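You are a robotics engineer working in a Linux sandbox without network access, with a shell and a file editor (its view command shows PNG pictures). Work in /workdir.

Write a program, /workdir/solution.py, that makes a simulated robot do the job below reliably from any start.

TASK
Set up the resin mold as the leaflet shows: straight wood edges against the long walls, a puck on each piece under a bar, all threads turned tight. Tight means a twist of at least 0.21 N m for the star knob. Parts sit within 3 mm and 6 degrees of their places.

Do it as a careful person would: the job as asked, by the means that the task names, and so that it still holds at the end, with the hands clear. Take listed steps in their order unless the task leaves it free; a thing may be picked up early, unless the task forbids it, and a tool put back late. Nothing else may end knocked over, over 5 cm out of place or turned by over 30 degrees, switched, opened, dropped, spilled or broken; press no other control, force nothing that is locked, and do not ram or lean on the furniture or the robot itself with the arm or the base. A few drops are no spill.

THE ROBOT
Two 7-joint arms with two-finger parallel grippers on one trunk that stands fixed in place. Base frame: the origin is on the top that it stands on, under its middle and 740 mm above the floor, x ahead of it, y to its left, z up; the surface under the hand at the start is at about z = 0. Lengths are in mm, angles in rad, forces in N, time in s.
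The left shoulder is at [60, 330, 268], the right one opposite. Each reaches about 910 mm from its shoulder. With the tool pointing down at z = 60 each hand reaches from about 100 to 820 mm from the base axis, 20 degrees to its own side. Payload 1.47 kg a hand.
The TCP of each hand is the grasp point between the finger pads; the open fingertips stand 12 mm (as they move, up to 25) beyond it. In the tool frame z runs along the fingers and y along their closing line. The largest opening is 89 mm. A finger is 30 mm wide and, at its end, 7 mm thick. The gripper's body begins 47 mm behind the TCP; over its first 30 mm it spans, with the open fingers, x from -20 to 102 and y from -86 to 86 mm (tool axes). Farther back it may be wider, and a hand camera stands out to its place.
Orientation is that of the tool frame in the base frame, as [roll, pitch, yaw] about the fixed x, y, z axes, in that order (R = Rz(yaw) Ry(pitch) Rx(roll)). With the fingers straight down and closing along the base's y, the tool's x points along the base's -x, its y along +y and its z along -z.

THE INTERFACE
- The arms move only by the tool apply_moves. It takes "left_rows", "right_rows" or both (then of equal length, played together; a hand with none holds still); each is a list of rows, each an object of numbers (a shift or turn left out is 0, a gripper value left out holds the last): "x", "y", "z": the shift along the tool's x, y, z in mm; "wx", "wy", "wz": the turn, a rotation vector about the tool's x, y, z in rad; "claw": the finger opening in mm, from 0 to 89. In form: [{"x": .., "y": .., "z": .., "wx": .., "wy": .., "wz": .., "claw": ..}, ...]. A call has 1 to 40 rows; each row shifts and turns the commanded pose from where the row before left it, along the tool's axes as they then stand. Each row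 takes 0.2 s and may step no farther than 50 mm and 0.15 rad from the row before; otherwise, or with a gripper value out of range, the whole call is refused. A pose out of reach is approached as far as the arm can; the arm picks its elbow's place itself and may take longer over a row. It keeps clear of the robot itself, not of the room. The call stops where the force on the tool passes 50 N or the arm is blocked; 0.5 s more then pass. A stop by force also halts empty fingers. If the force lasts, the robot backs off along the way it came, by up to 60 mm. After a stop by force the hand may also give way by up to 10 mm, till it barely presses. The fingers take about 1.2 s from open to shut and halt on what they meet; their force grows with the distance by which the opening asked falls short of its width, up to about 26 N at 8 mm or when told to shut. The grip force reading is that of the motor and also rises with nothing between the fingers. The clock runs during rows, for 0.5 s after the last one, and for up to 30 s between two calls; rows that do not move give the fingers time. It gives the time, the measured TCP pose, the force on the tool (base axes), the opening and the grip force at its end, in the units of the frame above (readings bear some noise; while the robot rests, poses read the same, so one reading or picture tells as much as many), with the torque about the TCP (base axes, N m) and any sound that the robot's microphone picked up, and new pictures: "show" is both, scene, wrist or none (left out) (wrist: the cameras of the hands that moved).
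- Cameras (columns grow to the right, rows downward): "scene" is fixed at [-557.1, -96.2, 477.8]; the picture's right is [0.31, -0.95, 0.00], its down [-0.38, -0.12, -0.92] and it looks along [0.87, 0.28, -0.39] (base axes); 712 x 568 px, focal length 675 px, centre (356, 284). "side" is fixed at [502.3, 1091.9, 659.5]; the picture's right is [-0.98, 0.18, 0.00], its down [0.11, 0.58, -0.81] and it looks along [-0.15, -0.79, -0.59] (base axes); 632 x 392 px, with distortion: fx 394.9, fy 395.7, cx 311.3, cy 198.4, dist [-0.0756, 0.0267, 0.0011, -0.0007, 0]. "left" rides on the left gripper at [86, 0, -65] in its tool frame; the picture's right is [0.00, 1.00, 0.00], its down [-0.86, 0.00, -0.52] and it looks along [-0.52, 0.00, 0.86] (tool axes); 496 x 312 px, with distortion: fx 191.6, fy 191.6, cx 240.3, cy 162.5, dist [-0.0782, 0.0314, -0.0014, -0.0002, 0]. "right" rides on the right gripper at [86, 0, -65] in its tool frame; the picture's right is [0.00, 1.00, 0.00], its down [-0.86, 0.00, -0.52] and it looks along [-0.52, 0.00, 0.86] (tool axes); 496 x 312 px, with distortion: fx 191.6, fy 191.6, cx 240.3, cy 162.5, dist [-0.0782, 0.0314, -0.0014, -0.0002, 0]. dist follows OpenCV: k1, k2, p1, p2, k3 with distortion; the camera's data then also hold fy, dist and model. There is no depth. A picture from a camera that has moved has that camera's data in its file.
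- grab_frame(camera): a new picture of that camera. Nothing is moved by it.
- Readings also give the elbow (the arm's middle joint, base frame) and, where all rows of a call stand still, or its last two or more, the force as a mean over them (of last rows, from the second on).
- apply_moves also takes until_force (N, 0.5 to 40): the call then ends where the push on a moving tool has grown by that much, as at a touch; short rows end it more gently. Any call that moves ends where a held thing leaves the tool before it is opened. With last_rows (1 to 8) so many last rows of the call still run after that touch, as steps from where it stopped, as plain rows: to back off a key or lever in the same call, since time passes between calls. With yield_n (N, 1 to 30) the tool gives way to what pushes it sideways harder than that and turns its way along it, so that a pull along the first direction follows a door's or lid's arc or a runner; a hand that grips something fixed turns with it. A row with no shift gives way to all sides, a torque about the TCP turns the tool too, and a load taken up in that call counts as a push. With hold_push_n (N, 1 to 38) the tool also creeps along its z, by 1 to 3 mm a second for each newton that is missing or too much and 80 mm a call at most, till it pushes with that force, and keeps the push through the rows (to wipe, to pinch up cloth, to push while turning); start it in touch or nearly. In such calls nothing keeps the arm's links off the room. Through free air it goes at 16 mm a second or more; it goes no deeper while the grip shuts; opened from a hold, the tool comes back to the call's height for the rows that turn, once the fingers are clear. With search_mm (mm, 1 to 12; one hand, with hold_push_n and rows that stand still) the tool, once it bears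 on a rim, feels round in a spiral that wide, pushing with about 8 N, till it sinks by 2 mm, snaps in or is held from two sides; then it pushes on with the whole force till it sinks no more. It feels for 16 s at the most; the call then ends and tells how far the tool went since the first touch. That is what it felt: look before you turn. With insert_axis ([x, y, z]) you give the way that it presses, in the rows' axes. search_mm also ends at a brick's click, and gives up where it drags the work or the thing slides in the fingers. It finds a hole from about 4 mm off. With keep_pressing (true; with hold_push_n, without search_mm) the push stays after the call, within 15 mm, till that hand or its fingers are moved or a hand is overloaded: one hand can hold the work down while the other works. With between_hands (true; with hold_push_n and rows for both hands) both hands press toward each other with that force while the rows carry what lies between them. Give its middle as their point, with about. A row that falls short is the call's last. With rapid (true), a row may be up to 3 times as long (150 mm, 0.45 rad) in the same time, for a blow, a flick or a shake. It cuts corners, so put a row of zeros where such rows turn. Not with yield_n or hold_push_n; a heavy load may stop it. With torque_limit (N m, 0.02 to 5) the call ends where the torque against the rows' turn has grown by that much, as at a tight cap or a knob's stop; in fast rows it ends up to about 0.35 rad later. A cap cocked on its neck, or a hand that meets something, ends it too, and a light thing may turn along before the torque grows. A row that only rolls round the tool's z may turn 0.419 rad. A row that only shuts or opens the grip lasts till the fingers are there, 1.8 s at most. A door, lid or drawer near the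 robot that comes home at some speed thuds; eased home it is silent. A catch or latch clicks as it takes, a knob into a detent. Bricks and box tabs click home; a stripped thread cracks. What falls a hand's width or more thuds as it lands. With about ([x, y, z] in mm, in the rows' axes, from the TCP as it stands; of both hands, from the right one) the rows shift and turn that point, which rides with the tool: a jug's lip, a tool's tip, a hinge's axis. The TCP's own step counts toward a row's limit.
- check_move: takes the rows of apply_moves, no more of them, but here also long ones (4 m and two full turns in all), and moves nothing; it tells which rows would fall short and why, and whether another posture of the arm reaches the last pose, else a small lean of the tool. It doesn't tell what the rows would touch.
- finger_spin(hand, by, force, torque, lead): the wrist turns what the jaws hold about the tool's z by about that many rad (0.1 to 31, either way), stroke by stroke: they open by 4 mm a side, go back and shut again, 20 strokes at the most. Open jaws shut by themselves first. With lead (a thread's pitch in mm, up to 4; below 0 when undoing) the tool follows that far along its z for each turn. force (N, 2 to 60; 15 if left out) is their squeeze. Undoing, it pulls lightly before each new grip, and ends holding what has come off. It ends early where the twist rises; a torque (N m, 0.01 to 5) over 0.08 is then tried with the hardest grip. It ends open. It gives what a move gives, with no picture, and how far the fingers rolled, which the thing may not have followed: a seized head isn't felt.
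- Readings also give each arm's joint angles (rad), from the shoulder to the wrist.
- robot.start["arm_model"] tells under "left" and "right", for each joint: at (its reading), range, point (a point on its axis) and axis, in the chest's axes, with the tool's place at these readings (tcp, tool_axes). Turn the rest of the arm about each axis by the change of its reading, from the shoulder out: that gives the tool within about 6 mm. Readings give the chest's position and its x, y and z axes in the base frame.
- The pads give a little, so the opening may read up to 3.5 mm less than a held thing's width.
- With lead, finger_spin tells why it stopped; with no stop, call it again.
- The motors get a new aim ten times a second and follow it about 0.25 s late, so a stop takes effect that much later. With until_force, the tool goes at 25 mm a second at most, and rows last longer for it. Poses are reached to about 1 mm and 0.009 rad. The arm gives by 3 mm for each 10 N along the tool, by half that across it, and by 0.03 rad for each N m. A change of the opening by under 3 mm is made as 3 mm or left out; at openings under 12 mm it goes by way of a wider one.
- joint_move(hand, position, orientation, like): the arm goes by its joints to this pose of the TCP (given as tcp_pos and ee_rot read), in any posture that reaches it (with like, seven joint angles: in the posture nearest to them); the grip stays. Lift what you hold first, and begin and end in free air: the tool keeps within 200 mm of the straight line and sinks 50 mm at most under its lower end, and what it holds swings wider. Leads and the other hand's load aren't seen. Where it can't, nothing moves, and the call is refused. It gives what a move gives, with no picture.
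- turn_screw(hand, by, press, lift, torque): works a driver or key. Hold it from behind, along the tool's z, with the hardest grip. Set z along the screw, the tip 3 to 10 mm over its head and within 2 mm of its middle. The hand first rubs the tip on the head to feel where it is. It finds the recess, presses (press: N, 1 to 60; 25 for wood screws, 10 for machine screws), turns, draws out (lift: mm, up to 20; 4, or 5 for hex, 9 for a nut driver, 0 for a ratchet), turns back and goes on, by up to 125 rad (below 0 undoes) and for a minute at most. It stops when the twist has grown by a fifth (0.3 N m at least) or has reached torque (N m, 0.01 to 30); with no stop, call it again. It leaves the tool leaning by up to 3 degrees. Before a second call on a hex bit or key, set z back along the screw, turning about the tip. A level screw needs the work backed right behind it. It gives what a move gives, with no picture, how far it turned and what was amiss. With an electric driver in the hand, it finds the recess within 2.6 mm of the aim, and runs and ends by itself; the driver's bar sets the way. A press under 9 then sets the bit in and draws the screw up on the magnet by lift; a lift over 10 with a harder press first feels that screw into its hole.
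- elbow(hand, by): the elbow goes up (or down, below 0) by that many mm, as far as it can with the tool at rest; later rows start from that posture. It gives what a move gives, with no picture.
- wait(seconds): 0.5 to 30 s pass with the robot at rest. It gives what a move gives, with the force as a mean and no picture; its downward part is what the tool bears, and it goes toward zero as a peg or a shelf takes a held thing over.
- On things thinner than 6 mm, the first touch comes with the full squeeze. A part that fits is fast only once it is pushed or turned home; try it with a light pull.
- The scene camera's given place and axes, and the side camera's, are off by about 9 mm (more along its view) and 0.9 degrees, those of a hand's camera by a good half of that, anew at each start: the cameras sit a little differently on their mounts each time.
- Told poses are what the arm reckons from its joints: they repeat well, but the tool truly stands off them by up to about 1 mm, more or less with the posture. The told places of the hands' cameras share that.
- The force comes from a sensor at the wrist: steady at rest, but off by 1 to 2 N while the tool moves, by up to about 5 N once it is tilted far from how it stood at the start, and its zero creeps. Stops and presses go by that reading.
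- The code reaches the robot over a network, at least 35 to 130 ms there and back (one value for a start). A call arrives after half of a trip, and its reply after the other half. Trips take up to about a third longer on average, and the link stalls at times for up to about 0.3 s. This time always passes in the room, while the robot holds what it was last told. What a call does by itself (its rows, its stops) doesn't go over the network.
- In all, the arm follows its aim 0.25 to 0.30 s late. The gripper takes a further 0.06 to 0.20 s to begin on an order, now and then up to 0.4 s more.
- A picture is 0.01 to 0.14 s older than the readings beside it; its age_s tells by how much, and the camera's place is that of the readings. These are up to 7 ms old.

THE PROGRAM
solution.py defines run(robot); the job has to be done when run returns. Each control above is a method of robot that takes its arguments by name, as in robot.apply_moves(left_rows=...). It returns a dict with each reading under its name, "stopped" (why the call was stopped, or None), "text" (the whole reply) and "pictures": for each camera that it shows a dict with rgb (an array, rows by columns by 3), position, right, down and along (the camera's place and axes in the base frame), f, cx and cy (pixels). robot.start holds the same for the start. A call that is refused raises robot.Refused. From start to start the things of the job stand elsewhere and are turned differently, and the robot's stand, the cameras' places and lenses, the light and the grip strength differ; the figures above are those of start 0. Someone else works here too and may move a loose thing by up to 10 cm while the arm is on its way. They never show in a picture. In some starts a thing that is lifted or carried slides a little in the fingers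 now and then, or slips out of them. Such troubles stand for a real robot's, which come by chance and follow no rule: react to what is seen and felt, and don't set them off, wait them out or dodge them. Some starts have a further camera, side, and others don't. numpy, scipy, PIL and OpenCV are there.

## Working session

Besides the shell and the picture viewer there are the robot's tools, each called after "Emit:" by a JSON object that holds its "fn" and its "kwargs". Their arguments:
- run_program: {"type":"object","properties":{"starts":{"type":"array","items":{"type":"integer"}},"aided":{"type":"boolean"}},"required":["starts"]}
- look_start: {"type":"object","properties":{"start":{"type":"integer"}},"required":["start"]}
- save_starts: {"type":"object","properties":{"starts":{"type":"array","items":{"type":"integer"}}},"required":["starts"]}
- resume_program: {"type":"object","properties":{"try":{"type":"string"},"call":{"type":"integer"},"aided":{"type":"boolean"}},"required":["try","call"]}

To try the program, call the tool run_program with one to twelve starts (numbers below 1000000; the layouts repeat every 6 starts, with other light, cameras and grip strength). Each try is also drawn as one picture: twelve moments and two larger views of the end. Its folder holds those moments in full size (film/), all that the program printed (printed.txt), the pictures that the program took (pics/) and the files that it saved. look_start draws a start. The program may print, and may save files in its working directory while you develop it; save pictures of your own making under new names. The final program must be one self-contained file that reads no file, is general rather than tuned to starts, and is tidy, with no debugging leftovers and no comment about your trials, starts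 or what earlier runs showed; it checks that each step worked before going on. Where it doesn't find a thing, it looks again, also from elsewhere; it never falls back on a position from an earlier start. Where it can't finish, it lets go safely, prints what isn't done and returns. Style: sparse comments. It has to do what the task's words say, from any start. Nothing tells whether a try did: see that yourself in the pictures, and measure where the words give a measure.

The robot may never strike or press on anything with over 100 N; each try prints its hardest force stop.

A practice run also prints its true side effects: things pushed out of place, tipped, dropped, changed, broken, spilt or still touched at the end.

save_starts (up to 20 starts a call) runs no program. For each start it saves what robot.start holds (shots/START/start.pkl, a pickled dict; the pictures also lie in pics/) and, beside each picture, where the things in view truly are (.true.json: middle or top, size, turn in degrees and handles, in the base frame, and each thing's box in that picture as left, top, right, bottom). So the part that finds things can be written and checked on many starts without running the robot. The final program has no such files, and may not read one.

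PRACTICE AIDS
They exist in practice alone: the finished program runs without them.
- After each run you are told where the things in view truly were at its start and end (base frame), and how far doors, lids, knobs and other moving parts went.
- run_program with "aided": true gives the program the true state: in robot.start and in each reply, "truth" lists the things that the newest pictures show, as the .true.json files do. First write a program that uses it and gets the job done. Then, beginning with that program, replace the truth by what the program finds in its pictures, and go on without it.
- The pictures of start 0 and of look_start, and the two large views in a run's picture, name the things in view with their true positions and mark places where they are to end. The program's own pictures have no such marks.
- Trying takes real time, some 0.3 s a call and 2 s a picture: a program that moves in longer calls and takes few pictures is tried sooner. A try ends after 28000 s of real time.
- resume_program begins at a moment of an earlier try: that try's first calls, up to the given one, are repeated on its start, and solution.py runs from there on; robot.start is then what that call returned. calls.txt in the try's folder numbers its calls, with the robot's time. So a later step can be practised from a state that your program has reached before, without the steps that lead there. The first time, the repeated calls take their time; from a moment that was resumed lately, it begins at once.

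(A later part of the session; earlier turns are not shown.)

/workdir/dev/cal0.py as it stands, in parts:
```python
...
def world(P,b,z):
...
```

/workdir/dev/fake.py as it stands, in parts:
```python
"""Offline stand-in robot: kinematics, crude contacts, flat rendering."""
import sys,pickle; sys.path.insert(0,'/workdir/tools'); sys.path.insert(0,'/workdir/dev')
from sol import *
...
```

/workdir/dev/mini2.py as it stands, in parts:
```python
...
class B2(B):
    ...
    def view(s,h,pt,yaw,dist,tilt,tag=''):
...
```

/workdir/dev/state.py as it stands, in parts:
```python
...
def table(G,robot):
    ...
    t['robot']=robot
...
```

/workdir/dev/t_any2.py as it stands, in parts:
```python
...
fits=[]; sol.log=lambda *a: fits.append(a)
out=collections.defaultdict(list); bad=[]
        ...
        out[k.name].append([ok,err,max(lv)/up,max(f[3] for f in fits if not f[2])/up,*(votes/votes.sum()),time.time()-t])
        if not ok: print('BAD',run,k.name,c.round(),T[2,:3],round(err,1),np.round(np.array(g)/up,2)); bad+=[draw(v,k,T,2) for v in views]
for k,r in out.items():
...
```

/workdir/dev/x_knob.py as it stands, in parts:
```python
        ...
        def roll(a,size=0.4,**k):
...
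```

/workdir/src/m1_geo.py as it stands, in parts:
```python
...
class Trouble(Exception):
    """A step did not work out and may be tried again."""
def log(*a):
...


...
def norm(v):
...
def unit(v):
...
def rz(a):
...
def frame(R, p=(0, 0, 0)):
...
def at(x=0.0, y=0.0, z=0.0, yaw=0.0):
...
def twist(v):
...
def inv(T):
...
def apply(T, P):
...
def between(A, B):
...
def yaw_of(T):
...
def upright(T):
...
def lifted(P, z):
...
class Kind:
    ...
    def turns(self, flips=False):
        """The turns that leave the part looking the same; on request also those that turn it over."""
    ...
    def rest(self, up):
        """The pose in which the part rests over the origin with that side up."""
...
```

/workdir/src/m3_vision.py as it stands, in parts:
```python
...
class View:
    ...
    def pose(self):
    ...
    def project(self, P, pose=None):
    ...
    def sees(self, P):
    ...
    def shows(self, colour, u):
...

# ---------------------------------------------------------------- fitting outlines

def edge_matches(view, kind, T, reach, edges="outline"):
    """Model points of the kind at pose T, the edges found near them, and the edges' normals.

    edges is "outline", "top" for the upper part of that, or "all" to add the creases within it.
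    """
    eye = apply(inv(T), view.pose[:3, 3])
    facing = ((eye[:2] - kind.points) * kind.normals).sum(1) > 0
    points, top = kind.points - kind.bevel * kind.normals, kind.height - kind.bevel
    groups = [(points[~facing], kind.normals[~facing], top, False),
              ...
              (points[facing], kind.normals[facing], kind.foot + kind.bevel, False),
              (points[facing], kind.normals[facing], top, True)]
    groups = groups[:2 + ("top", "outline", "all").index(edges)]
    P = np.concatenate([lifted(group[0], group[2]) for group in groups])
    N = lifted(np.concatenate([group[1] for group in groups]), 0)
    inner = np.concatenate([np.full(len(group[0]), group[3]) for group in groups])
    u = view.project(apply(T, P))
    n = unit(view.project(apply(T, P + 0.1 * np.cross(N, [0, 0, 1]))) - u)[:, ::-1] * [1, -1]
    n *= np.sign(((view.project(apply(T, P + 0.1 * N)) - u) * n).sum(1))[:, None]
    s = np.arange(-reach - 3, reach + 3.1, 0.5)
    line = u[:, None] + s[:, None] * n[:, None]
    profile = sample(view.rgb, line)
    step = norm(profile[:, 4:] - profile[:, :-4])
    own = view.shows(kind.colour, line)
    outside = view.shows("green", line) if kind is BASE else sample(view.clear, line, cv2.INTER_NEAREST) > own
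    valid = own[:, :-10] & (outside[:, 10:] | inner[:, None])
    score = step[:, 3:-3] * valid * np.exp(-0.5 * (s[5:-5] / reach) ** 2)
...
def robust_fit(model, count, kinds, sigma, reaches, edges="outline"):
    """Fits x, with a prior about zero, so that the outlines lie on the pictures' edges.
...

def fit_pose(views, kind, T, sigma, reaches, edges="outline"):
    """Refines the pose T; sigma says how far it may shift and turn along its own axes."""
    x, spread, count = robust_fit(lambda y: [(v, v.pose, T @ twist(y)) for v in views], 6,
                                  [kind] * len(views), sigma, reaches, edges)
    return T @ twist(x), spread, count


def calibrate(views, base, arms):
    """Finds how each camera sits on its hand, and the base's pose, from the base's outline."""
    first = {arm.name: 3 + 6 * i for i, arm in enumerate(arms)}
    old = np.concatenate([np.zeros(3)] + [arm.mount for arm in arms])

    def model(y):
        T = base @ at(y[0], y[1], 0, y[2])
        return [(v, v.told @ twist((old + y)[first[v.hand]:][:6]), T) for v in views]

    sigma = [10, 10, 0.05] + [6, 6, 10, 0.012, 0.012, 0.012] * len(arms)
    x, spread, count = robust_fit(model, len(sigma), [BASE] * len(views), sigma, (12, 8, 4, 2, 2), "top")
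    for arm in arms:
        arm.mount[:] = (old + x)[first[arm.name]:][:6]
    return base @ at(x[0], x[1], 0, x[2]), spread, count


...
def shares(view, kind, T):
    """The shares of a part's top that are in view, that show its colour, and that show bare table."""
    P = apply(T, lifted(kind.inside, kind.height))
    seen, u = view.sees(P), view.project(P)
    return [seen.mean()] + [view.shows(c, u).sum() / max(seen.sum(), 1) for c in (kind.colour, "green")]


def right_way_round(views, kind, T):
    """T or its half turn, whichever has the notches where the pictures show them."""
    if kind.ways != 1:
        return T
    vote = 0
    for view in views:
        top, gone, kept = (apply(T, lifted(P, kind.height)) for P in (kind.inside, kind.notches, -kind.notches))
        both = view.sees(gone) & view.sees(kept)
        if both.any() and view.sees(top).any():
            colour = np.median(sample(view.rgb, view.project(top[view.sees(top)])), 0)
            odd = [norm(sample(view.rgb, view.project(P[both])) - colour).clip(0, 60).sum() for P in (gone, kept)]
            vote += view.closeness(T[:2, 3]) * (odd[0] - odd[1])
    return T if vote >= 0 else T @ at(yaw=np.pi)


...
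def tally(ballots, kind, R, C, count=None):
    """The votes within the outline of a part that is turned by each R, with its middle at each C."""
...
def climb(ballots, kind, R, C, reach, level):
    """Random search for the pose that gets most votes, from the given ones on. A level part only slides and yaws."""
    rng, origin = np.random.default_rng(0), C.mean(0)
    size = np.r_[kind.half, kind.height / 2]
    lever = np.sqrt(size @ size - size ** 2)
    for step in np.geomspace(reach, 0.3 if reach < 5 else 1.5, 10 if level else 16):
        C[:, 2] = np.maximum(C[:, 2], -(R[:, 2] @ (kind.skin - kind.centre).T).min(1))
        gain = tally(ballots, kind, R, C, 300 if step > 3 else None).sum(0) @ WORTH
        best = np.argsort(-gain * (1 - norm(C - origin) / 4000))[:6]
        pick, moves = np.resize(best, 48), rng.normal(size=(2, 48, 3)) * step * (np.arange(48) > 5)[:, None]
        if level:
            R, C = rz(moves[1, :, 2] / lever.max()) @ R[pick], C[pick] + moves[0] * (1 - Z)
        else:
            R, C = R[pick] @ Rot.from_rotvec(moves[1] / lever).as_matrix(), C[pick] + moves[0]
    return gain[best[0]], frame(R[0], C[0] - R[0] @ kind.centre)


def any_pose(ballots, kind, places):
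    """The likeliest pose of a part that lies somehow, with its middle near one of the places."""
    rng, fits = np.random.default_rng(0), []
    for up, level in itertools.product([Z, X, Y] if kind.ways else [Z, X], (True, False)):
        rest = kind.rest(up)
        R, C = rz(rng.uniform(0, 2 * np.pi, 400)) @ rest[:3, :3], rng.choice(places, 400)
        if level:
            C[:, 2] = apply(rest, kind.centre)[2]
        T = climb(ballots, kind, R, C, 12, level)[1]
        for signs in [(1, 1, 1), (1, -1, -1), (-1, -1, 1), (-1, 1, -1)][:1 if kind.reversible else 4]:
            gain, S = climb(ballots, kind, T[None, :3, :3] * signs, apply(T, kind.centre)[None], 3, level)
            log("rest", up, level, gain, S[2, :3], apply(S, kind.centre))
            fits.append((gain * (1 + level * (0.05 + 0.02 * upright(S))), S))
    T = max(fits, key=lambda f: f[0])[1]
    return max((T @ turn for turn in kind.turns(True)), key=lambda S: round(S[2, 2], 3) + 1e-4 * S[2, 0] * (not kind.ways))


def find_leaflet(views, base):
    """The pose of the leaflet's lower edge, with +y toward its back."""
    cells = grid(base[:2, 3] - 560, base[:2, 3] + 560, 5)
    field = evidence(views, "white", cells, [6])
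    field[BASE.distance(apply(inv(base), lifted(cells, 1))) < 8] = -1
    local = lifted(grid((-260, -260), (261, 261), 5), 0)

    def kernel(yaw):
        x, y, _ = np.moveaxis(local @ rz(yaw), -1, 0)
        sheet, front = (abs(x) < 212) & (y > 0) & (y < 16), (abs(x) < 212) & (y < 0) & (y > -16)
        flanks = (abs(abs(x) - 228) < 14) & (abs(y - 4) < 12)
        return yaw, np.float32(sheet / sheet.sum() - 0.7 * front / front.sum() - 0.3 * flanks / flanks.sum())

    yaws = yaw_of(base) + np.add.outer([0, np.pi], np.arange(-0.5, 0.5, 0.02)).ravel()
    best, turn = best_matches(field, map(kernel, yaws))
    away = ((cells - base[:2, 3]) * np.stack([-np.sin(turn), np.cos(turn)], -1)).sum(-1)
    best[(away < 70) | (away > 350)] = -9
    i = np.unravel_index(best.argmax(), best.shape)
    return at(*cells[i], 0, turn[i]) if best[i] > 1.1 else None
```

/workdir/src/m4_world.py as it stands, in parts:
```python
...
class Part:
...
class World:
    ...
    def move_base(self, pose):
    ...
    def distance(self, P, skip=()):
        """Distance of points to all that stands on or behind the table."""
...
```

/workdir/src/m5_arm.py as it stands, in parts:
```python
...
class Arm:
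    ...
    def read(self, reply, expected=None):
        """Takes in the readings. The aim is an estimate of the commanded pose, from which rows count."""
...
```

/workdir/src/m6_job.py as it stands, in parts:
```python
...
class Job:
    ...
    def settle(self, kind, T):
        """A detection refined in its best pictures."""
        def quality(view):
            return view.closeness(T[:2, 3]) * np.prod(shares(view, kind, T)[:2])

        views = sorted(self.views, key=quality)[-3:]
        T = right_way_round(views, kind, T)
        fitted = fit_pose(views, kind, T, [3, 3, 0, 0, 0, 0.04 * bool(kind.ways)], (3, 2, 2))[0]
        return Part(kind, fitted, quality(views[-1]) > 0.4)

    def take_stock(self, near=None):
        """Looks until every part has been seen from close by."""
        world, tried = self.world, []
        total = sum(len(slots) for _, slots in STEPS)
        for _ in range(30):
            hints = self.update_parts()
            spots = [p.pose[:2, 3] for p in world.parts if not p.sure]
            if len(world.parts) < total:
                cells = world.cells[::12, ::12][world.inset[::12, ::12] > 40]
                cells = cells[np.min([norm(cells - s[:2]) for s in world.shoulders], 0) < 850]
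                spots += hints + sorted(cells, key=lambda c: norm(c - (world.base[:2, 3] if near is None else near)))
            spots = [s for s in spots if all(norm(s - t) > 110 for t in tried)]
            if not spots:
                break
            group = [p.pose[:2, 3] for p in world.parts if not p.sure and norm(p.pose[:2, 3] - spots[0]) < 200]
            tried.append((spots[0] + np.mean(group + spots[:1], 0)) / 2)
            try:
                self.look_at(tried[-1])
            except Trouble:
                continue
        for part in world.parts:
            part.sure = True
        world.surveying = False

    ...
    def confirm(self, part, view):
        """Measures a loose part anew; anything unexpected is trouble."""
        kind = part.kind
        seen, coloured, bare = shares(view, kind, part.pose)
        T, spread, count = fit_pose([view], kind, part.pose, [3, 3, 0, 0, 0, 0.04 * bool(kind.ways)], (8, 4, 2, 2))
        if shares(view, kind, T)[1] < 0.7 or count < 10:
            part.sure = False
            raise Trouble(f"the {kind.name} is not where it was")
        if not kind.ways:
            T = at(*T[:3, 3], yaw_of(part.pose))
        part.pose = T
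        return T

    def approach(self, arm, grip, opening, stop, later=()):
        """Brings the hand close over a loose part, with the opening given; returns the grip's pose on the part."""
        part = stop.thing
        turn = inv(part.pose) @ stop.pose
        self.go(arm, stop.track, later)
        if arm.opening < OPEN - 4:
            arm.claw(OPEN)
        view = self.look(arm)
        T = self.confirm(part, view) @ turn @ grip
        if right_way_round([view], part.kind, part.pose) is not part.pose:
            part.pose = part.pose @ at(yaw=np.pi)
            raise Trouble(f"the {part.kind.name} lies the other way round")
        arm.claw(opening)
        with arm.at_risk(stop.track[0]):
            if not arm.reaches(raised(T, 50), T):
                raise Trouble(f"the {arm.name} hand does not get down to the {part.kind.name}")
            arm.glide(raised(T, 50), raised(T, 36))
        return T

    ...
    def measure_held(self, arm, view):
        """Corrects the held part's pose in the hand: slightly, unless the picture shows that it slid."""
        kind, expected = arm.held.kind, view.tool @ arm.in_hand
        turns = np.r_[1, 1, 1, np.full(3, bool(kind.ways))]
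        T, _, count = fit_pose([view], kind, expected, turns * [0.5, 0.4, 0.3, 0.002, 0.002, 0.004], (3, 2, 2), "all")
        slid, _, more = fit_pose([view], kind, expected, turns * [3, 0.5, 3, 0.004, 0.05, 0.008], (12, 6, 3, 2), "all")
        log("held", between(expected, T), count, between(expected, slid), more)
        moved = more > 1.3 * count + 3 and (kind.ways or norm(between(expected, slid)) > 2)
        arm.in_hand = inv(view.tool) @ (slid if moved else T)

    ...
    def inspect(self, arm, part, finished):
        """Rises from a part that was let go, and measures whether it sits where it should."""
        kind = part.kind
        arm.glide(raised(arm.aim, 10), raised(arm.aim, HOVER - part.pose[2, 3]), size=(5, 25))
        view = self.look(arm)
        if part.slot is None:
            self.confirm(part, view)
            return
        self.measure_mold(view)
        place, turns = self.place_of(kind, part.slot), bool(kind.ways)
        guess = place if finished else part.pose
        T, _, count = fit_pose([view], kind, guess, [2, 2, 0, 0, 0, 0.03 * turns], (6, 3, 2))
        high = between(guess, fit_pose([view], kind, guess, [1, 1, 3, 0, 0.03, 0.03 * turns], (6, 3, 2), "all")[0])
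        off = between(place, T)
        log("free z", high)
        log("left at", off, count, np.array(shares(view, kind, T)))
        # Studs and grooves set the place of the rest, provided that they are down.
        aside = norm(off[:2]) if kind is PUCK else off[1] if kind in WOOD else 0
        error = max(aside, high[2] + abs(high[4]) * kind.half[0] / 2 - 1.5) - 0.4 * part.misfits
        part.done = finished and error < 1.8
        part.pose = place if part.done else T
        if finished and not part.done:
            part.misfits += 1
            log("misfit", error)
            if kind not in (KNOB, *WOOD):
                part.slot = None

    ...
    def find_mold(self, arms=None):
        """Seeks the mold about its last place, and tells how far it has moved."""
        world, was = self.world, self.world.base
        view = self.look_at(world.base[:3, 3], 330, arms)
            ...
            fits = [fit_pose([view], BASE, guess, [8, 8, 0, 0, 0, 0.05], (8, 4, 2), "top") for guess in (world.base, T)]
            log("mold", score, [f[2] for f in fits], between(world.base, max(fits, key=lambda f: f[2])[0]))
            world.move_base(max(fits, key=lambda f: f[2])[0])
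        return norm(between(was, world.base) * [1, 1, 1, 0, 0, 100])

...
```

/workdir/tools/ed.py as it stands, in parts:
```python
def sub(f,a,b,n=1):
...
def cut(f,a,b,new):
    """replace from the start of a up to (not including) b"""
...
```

```bash
cd /workdir; cat > /tmp/e5.py <<'E'
import sys; sys.path.insert(0,'/workdir/tools')
from ed import *
G,V,W,A,J='src/m1_geo.py','src/m3_vision.py','src/m4_world.py','src/m5_arm.py','src/m6_job.py'
cut(V,'def edge_matches','    n *= np.sign','''def model_edges(kind, eye, edges, corners):
    """Points on the edges that show from the eye: places, outward normals, directions, and which lie inside the outline.

    edges is "outline", "top" for the upper part of that, or "all" to add the creases within it.
    """
    facing = ((eye[:2] - kind.points) * kind.normals).sum(1) > 0
    points, low, high = kind.points - kind.bevel * kind.normals, kind.foot + kind.bevel, kind.height - kind.bevel
    near, far, cap = (high, low, kind.height) if eye[2] > low else (low, high, 0)
    groups = [(points[~facing], kind.normals[~facing], near, False), (kind.bores, kind.bore_normals, cap, True),
              (points[facing], kind.normals[facing], far, False), (points[facing], kind.normals[facing], near, True)]
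    groups = [groups[2], groups[3][:3] + (False,)] if low < eye[2] < high else groups[:2 + EDGES.index(edges)]
    groups = [(lifted(p, z), lifted(n, 0), np.cross(lifted(n, 0), Z), np.full(len(p), inner)) for p, n, z, inner in groups]
    normals = unit(np.roll(kind.outline, -1, 0) - kind.outline)[:, ::-1] * [1, -1]
    facing = ((eye[:2] - kind.outline) * normals).sum(1) > 0
    ends = facing != np.roll(facing, 1)
    outward = lifted(unit(normals + np.roll(normals, 1, 0))[ends], 0)
    for z in np.arange(low + 2, high - 1, 2) if corners else ():
        groups.append((lifted(kind.outline[ends], z), outward, 0 * outward + Z, ~ends[ends]))
    return map(np.concatenate, zip(*groups))


def edge_matches(view, kind, T, reach, edges):
    """Model points of the kind at pose T, the edges found near them, and the edges' normals."""
    P, N, along, inner = model_edges(kind, apply(inv(T), view.pose[:3, 3]), edges, not upright(T))
    u = view.project(apply(T, P))
    n = unit(view.project(apply(T, P + 0.1 * along)) - u)[:, ::-1] * [1, -1]
''')
sub(V,'''# ---------------------------------------------------------------- fitting outlines

''','''# ---------------------------------------------------------------- fitting outlines

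EDGES = ("top", "outline", "all")


''')
cut(V,'def fit_pose','def calibrate','''def fit_pose(views, kind, T, sigma, reaches, edges="outline", axes=None):
    """Refines the pose T; sigma says how far it may shift and turn along its own axes, or along those given.

    Returns the pose and the count of matching points.
    """
    axes = T if axes is None else axes
    local, slack = inv(axes) @ T, np.full(3 * len(views), 0.5 * (len(views) > 1))

    def model(y):
        shifts = y[6:].reshape(-1, 3) if slack.any() else np.zeros((1, 3))
        return [(v, at(*shift) @ v.pose, axes @ twist(y[:6]) @ local) for v, shift in zip(views, shifts)]

    sigma = np.r_[sigma, slack[slack > 0]]
    x, _, count = robust_fit(model, len(sigma), [kind] * len(views), sigma, reaches, edges)
    return axes @ twist(x[:6]) @ local, count


def slide_pose(views, kind, T, reaches):
    """Refines where on the table a part lies."""
    axes = at(*apply(T, kind.centre), yaw_of(T))
    turn = 0.04 * bool(kind.ways or not upright(T))
    return fit_pose(views, kind, T, [3, 3, 0, 0, 0, turn], reaches, axes=axes)


''')
sub(V,'''    """The shares of a part's top that are in view, that show its colour, and that show bare table."""
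    P = apply(T, lifted(kind.inside, kind.height))
    seen, u = view.sees(P), view.project(P)
    return [seen.mean()] + [view.shows(c, u).sum() / max(seen.sum(), 1) for c in (kind.colour, "green")]
''','''    """The share of a part that is in view, and how much of that shows its colour."""
    P = apply(T, lifted(kind.inside, kind.height if upright(T) else (kind.foot + kind.height) / 2))
    seen = view.sees(P)
    return seen.mean(), view.shows(kind.colour, view.project(P)).sum() / max(seen.sum(), 1)
''')
sub(V,'    if kind.ways != 1:\n        return T','    if kind.ways != 1 or not upright(T):\n        return T')
sub(V,'tally(ballots, kind, R, C, 300 if step > 3 else None)','tally(ballots, kind, R, C, 300 if step > 3 else 1200)')
cut(V,'            log("rest"','def find_leaflet','''            fits.append((gain, level, S))
    views, least, best = [b[0] for b in ballots], 0.88 * max(f[0] for f in fits), (-1, None)
    for gain, level, T in (f for f in fits if f[0] >= least):
        if level:
            T, count = slide_pose(views, kind, T, (3, 2, 2))
        else:
            T, count = fit_pose(views, kind, T, [3, 3, 3, 0.1, 0.05, 0.05], (3, 2, 2, 2), axes=T @ at(*kind.centre))
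        log("rest", gain, level, count, T[2, :3], apply(T, kind.centre))
        best = max(best, (count * (1 + level * (0.2 + 0.05 * upright(T))), T), key=lambda b: b[0])
    return max((best[1] @ turn for turn in kind.turns(True)), key=lambda T: round(T[2, 2], 3) + 1e-4 * T[2, 0])


''')
sub(J,'np.prod(shares(view, kind, T)[:2])','np.prod(shares(view, kind, T))')
cut(J,'        fitted = fit_pose(views','    def take_stock','''        return Part(kind, slide_pose(views, kind, T, (3, 2, 2))[0], quality(views[-1]) > 0.4)

''')
cut(J,'        seen, coloured, bare = shares','    def approach','''        T, count = slide_pose([view], kind, part.pose, (8, 4, 2, 2))
        if shares(view, kind, T)[1] < 0.7 or count < 10:
            part.sure = False
            raise Trouble(f"the {kind.name} is not where it was")
        part.pose = T
        return T

''')
cut(J,'        turns = np.r_[1, 1, 1, np.full(3, bool(kind.ways))]','        log("held"','''        turns = np.r_[1, 1, 1, np.full(3, bool(kind.ways))]
        axes = expected if abs(arm.in_hand[1, 2]) < 0.7 else expected @ frame(kind.rest(Y)[:3, :3], kind.centre)
        T, count = fit_pose([view], kind, expected, turns * [0.5, 0.4, 0.3, 0.002, 0.002, 0.004], (3, 2, 2), "all", axes)
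        slid, more = fit_pose([view], kind, expected, turns * [3, 0.5, 3, 0.004, 0.05, 0.008], (12, 6, 3, 2), "all", axes)
''')
sub(J,'T, _, count = fit_pose([view], kind, guess','T, count = fit_pose([view], kind, guess')
sub(J,'[f[2] for f in fits], between(world.base, max(fits, key=lambda f: f[2])[0]))','[f[1] for f in fits], between(world.base, max(fits, key=lambda f: f[1])[0]))')
sub(J,'world.move_base(max(fits, key=lambda f: f[2])[0])','world.move_base(max(fits, key=lambda f: f[1])[0])')
s=open('/workdir/dev/t_any2.py').read()
a=s.index('        g=[f[3]'); b=s.index('        if not ok')
s=s[:a]+'''        up=max([f[3] for f in fits if f[2] and f[4][2]>.9]+[1]); g=[f[3] for f in fits]; lv=[f[3] for f in fits if f[2] and f[4][2]<.9]+[0]; err=norm(apply(T,k.centre)-c); ok=T[2,2]>.9999 and err<4
        out[k.name].append([ok,err,max(lv)/up,max([f[3] for f in fits if not f[2]]+[0])/up,*(votes/votes.sum()),time.time()-t])
'''+s[b:]
open('/workdir/dev/t_any2.py','w').write(s)
E
python /tmp/e5.py; python tools/build.py; cd dev; export OMP_NUM_THREADS=1; python t_any2.py 028_start62 028_start63 028_start64 028_start65 028_start66 028_start67 > a.log & python t_any2.py 028_start68 028_start70 028_start72 028_start73 > b.log; wait; cat a.log b.log | grep -v "   min"
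```

```text
1901 lines
BAD 028_start62 puck [ 298. -108.    8.] [0.934 0.132 0.332] 1.6 [1.   0.99 0.96 1.33]
BAD 028_start64 maple piece [100. -30.  12.] [ 0.  0. -1.] 1.4 [1.   0.63 0.57 1.06 1.07 0.67 0.57 1.13 0.58 1.1  1.14 0.66 1.09 1.12 0.55]
BAD 028_start64 puck [ 325. -125.    8.] [ 0.914 -0.199  0.354] 4.1 [1.   1.32 1.4  1.77]
BAD 028_start64 puck [ 26. -92.   8.] [1. 0. 0.] 5.5 [1.   1.   1.14 0.95]
BAD 028_start65 puck [ 162. -155.    8.] [0.191 0.028 0.981] 1.2 [1.   1.   0.9  1.53]
BAD 028_start65 puck [ 207. -283.    8.] [0.969 0.156 0.192] 2.1 [1.   1.   1.01 1.35]
BAD 028_start65 puck [  97. -212.    8.] [0.984 0.056 0.167] 0.6 [1.   0.99 0.85 1.37]
BAD 028_start67 puck [ 328. -229.    8.] [ 0.975 -0.078  0.208] 1.4 [1.   0.99 0.89 1.41]
BAD 028_start67 puck [ 254. -223.    8.] [ 0.765 -0.201  0.612] 1.4 [1.   0.99 0.67 1.41]
BAD 028_start67 maple piece [  69. -112.   12.] [ 0.  0. -1.] 0.4 [1.   0.72 0.65 1.07 1.05 0.75 0.65 1.09 0.65 1.08 1.05 0.76]
BAD 028_start67 puck [ 114. -189.    8.] [0.92  0.102 0.378] 1.7 [1.   1.01 1.32]
BAD 028_start67 puck [ 136. -280.    8.] [0.945 0.24  0.223] 1.5 [1.   1.   0.94 1.49]
puck 13 ok 3.0
   med [1.447 0.903 1.347 0.819 0.026 0.156 0.93 ] 
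   max [5.544 1.396 1.774 0.84  0.033 0.19  0.974] 
star knob 15 ok 15.0
   med [0.474 0.625 0.972 0.861 0.09  0.05  2.73 ] 
   max [1.936 0.948 1.009 0.896 0.136 0.067 2.88 ] 
cross wall 6 ok 6.0
   med [0.418 0.    1.019 0.931 0.017 0.052 1.422] 
   max [1.873 0.    1.32  0.937 0.02  0.056 1.461] 
walnut piece 8 ok 8.0
   med [0.244 0.858 1.003 0.938 0.018 0.041 4.088] 
   max [0.52  0.9   1.074 0.959 0.03  0.049 4.278] 
maple piece 8 ok 6.0
   med [0.539 1.003 1.015 0.963 0.012 0.024 4.022] 
   max [1.385 1.073 1.139 0.969 0.034 0.042 4.176] 
clamp bar 9 ok 9.0
   med [1.217 0.    0.995 0.908 0.074 0.021 1.235] 
   max [2.071 0.    1.055 0.933 0.103 0.131 1.344] 
long wall 1 ok 1.0
   med [0.071 0.    0.995 0.951 0.011 0.039 1.55 ] 
   max [0.071 0.    0.995 0.951 0.011 0.039 1.55 ] 
BAD 028_start68 puck [ 272. -154.    8.] [0.182 0.025 0.983] 0.5 [1.   0.96 1.01 1.58]
BAD 028_start68 puck [ 297. -110.    8.] [ 0.118 -0.002  0.993] 0.9 [1.   0.97 1.13 1.6 ]
BAD 028_start68 puck [ 106. -127.    8.] [ 0.89  -0.237  0.39 ] 3.3 [1.   1.23 1.1  1.47]
BAD 028_start72 maple piece [ 89. -43.  12.] [ 0.  0. -1.] 0.8 [1.   0.64 0.49 1.18 1.   0.63 0.51 1.18 0.67 0.82 0.92 0.75]
BAD 028_start72 puck [ 290. -128.    8.] [1. 0. 0.] 4.9 [1.   1.37 1.37 1.59]
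BAD 028_start73 puck [ 329. -229.    8.] [ 0.913 -0.044  0.406] 1.3 [1.   0.96 0.83 1.35]
puck 9 ok 4.0
   med [0.837 0.986 1.347 0.808 0.021 0.152 0.943] 
   max [4.86  1.373 1.597 0.857 0.04  0.185 1.007] 
star knob 13 ok 13.0
   med [0.292 0.663 1.009 0.87  0.082 0.044 2.737] 
   max [1.231 0.796 1.084 0.893 0.106 0.072 2.948] 
clamp bar 7 ok 7.0
   med [1.182 0.    1.027 0.894 0.08  0.02  1.238] 
   max [2.13  0.    1.05  0.919 0.097 0.029 1.296] 
long wall 3 ok 3.0
   med [0.468 0.    0.947 0.964 0.007 0.029 1.47 ] 
   max [1.48  0.    0.994 0.971 0.008 0.038 1.476] 
cross wall 4 ok 4.0
   med [0.912 0.    1.008 0.94  0.016 0.045 1.477] 
   max [1.589 0.    1.274 0.945 0.02  0.052 1.538] 
maple piece 7 ok 6.0
   med [0.389 1.007 1.049 0.959 0.014 0.026 3.981] 
   max [0.846 1.176 1.179 0.968 0.021 0.035 4.332] 
walnut piece 5 ok 5.0
   med [0.176 0.815 1.008 0.949 0.016 0.037 4.065] 
   max [0.786 0.853 1.018 0.959 0.022 0.051 4.14 ] 
```

```bash
cd /workdir; cat > /tmp/e6.py <<'E'
import sys; sys.path.insert(0,'/workdir/tools')
from ed import *
G,V,W,A,J='src/m1_geo.py','src/m3_vision.py','src/m4_world.py','src/m5_arm.py','src/m6_job.py'
cut(V,'def any_pose','def find_leaflet','''def search(ballots, kind, places, level):
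    """The votes and pose of the best fit with its middle near one of the places."""
    rng, fits = np.random.default_rng(0), []
    for up in (Z, X, Y) if kind.ways else (Z, X):
        rest = kind.rest(up)
        R, C = rz(rng.uniform(0, 2 * np.pi, 400)) @ rest[:3, :3], rng.choice(places, 400)
        if level:
            C[:, 2] = apply(rest, kind.centre)[2]
        T = climb(ballots, kind, R, C, 12, level)[1]
        for signs in [(1, 1, 1), (1, -1, -1), (-1, -1, 1), (-1, 1, -1)][:1 if kind.reversible else 4]:
            fits.append(climb(ballots, kind, T[None, :3, :3] * signs, apply(T, kind.centre)[None], 3, level))
    log("rests", level, np.array([f[0] for f in fits]).round(), np.array([f[1][2, 2] for f in fits]))
    return max(fits, key=lambda f: f[0] * (1 + upright(f[1]) * (0.003 if kind.ways else 0.03)))


def any_pose(ballots, kind, places):
    """The likeliest pose of a part that may lie on any side, or lean on something."""
    views = [b[0] for b in ballots]
    (flat_votes, flat), (votes, T) = (search(ballots, kind, places, level) for level in (True, False))
    flat = slide_pose(views, kind, flat, (3, 2, 2))[0]
    T = fit_pose(views, kind, T, [3, 3, 3, 0.1, 0.05, 0.05], (3, 2, 2, 2), axes=T @ at(*kind.centre))[0]
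    differs = kind.ways and kind.distance(apply(inv(flat) @ T, kind.skin)).max() > 4.5
    log("free", votes / flat_votes, kind.distance(apply(inv(flat) @ T, kind.skin)).max())
    T = T if votes > flat_votes * (1.03 if differs else 1.12) else flat
    return max((T @ turn for turn in kind.turns(True)), key=lambda S: round(S[2, 2], 3) + 1e-4 * S[2, 0])


''')
s=open('/workdir/dev/t_any2.py').read()
a=s.index('        up=max('); b=s.index('        if not ok')
s=s[:a]+'''        g,z=fits[0][2:]; up=g[z>.9].max(); err=norm(apply(T,k.centre)-c); ok=T[2,2]>.9999 and err<4
        out[k.name].append([ok,err,g[z<.9].max()/up,*fits[-1][1:],*(votes/votes.sum()),time.time()-t])
'''+s[b:]
open('/workdir/dev/t_any2.py','w').write(s.replace('np.round(np.array(g)/up,2)','np.round(np.array(g)/up,2),fits[-1]'))
E
python /tmp/e6.py; python tools/build.py; cd dev; export OMP_NUM_THREADS=1; python t_any2.py 028_start62 028_start63 028_start64 028_start65 028_start66 028_start67 > a.log & python t_any2.py 028_start68 028_start70 028_start72 028_start73 > b.log; wait; cat a.log b.log | grep -v "   min"
```

```text
1905 lines
BAD 028_start62 maple piece [187.  62.  12.] [ 0.  0. -1.] 0.2 [1.   1.   0.91 1.   0.43 0.36 0.37 0.37 0.73 0.75 0.76 0.74] ('free', np.float64(1.0186977811292492), np.float64(1.0323093730642015))
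BAD 028_start62 clamp bar [272. -42.   5.] [ 0.001 -0.473  0.881] 3.1 [1.   0.07 0.77] ('free', np.float64(1.0355821181365796), np.float64(7.424645749302513))
BAD 028_start63 clamp bar [ 647. -343.    5.] [0.003 0.43  0.903] 4.9 [1.   0.17 0.81] ('free', np.float64(1.0502329279336253), np.float64(9.064306203956594))
BAD 028_start64 maple piece [214.  59.  12.] [ 0.  0. -1.] 0.8 [1.   1.   0.9  1.01 0.49 0.48 0.47 0.51 0.74 0.78 0.77 0.73] ('free', np.float64(1.0237970435390165), np.float64(1.4658348684995381))
BAD 028_start64 maple piece [100. -30.  12.] [ 0.  0. -1.] 1.4 [1.   1.   0.92 1.   0.43 0.4  0.39 0.42 0.79 0.81 0.8  0.77] ('free', np.float64(1.024113572898931), np.float64(6.548014936481962))
BAD 028_start64 clamp bar [279. -64.   5.] [0.    0.299 0.954] 4.8 [1.   0.25 0.82] ('free', np.float64(1.0657887209853705), np.float64(7.586245205127959))
BAD 028_start65 clamp bar [347. -84.   5.] [ 0.001 -0.449  0.893] 4.8 [1.   0.22 0.73] ('free', np.float64(1.054506883683839), np.float64(8.889217178640116))
BAD 028_start67 maple piece [  69. -112.   12.] [ 0.  0. -1.] 3.3 [1.   1.01 0.92 0.99 0.39 0.37 0.33 0.34 0.83 0.85 0.85 0.85] ('free', np.float64(1.0020388249282586), np.float64(0.6932048218156357))
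puck 13 ok 13.0
   med [0.237 0.931 1.005 1.353 0.822 0.026 0.153 0.88 ] 
   max [1.008 0.955 1.037 4.295 0.847 0.036 0.193 0.923] 
star knob 15 ok 15.0
   med [0.457 0.962 1.008 3.109 0.861 0.09  0.05  2.34 ] 
   max [1.936 1.004 1.042 9.417 0.896 0.136 0.067 2.489] 
cross wall 6 ok 6.0
   med [0.393 0.581 1.015 0.777 0.931 0.017 0.052 1.336] 
   max [1.873 0.769 1.031 1.718 0.937 0.02  0.056 1.363] 
walnut piece 8 ok 8.0
   med [0.244 0.981 1.015 2.2   0.938 0.018 0.041 3.593] 
   max [0.52  0.992 1.022 3.235 0.959 0.03  0.049 3.683] 
maple piece 8 ok 4.0
   med [0.703 1.002 1.015 1.249 0.954 0.019 0.026 3.542] 
   max [3.328 1.009 1.024 6.548 0.969 0.04  0.042 3.737] 
clamp bar 9 ok 5.0
   med [1.758 0.669 1.034 6.611 0.916 0.057 0.019 1.133] 
   max [4.868 0.825 1.066 9.064 0.933 0.074 0.123 1.219] 
long wall 1 ok 1.0
   med [0.071 0.75  1.002 0.24  0.951 0.011 0.039 1.471] 
   max [0.071 0.75  1.002 0.24  0.951 0.011 0.039 1.471] 
BAD 028_start68 clamp bar [273. -43.   5.] [0.006 0.278 0.961] 3.3 [1.   0.09 0.74] ('free', np.float64(1.0381884609701109), np.float64(6.323047741519378))
BAD 028_start68 maple piece [ 84. -71.  12.] [ 0.  0. -1.] 7.0 [1.   1.01 0.91 1.   0.51 0.48 0.49 0.53 0.75 0.81 0.82 0.77] ('free', np.float64(1.0337953661640853), np.float64(3.2164360363032323))
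BAD 028_start70 maple piece [213.  59.  12.] [ 0.  0. -1.] 0.6 [1.   0.99 0.92 1.01 0.5  0.53 0.51 0.49 0.73 0.76 0.75 0.73] ('free', np.float64(1.015227199060663), np.float64(1.666638665177718))
BAD 028_start72 maple piece [ 89. -43.  12.] [ 0.  0. -1.] 4.6 [1.   1.02 0.94 1.   0.54 0.52 0.52 0.57 0.79 0.85 0.85 0.81] ('free', np.float64(1.0233401637814856), np.float64(2.759402305054163))
BAD 028_start72 clamp bar [237.  -8.   5.] [0.002 0.342 0.94 ] 4.5 [1.   0.13 0.67] ('free', np.float64(1.0357424194398521), np.float64(7.991756768804677))
BAD 028_start72 clamp bar [274. -43.   5.] [0.001 0.483 0.875] 6.2 [ 1.   -0.08  0.76] ('free', np.float64(1.050851964684954), np.float64(10.627812128946115))
BAD 028_start73 clamp bar [ 261. -118.    5.] [0.002 0.317 0.949] 4.9 [1.   0.2  0.74] ('free', np.float64(1.0544685671794956), np.float64(7.979126576536064))
BAD 028_start73 clamp bar [227. -69.   5.] [ 0.    -0.388  0.922] 4.7 [1.   0.46 0.61] ('free', np.float64(1.074178032861666), np.float64(8.107227924958565))
puck 9 ok 9.0
   med [0.493 0.921 1.008 1.581 0.816 0.021 0.148 0.883] 
   max [1.746 0.99  1.051 4.46  0.845 0.049 0.182 0.947] 
star knob 13 ok 13.0
   med [0.278 0.952 1.001 2.026 0.87  0.082 0.044 2.315] 
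   max [ 1.231  0.978  1.023 10.243  0.894  0.106  0.072  2.617] 
clamp bar 7 ok 2.0
   med [4.549 0.686 1.038 7.979 0.914 0.069 0.02  1.147] 
   max [ 6.245  0.756  1.074 10.628  0.925  0.079  0.029  1.22 ] 
long wall 3 ok 3.0
   med [0.468 0.79  1.006 1.268 0.964 0.007 0.029 1.396] 
   max [1.48  0.846 1.014 1.61  0.971 0.008 0.038 1.408] 
cross wall 4 ok 4.0
   med [0.566 0.59  1.006 1.031 0.941 0.015 0.045 1.38 ] 
   max [1.44  0.758 1.024 1.352 0.945 0.02  0.052 1.389] 
maple piece 7 ok 4.0
   med [0.573 1.003 1.021 2.759 0.959 0.015 0.026 3.399] 
   max [7.05  1.018 1.034 4.238 0.968 0.04  0.042 3.561] 
walnut piece 5 ok 5.0
   med [0.176 0.979 1.019 1.228 0.949 0.016 0.037 3.72 ] 
   max [0.786 0.985 1.028 1.85  0.959 0.022 0.051 3.878] 
```

```bash
cd /workdir && wc -l src/*.py
```

```text
  224 src/m1_geo.py
  131 src/m2_kin.py
  374 src/m3_vision.py
  133 src/m4_world.py
  331 src/m5_arm.py
  712 src/m6_job.py
 1905 total
```

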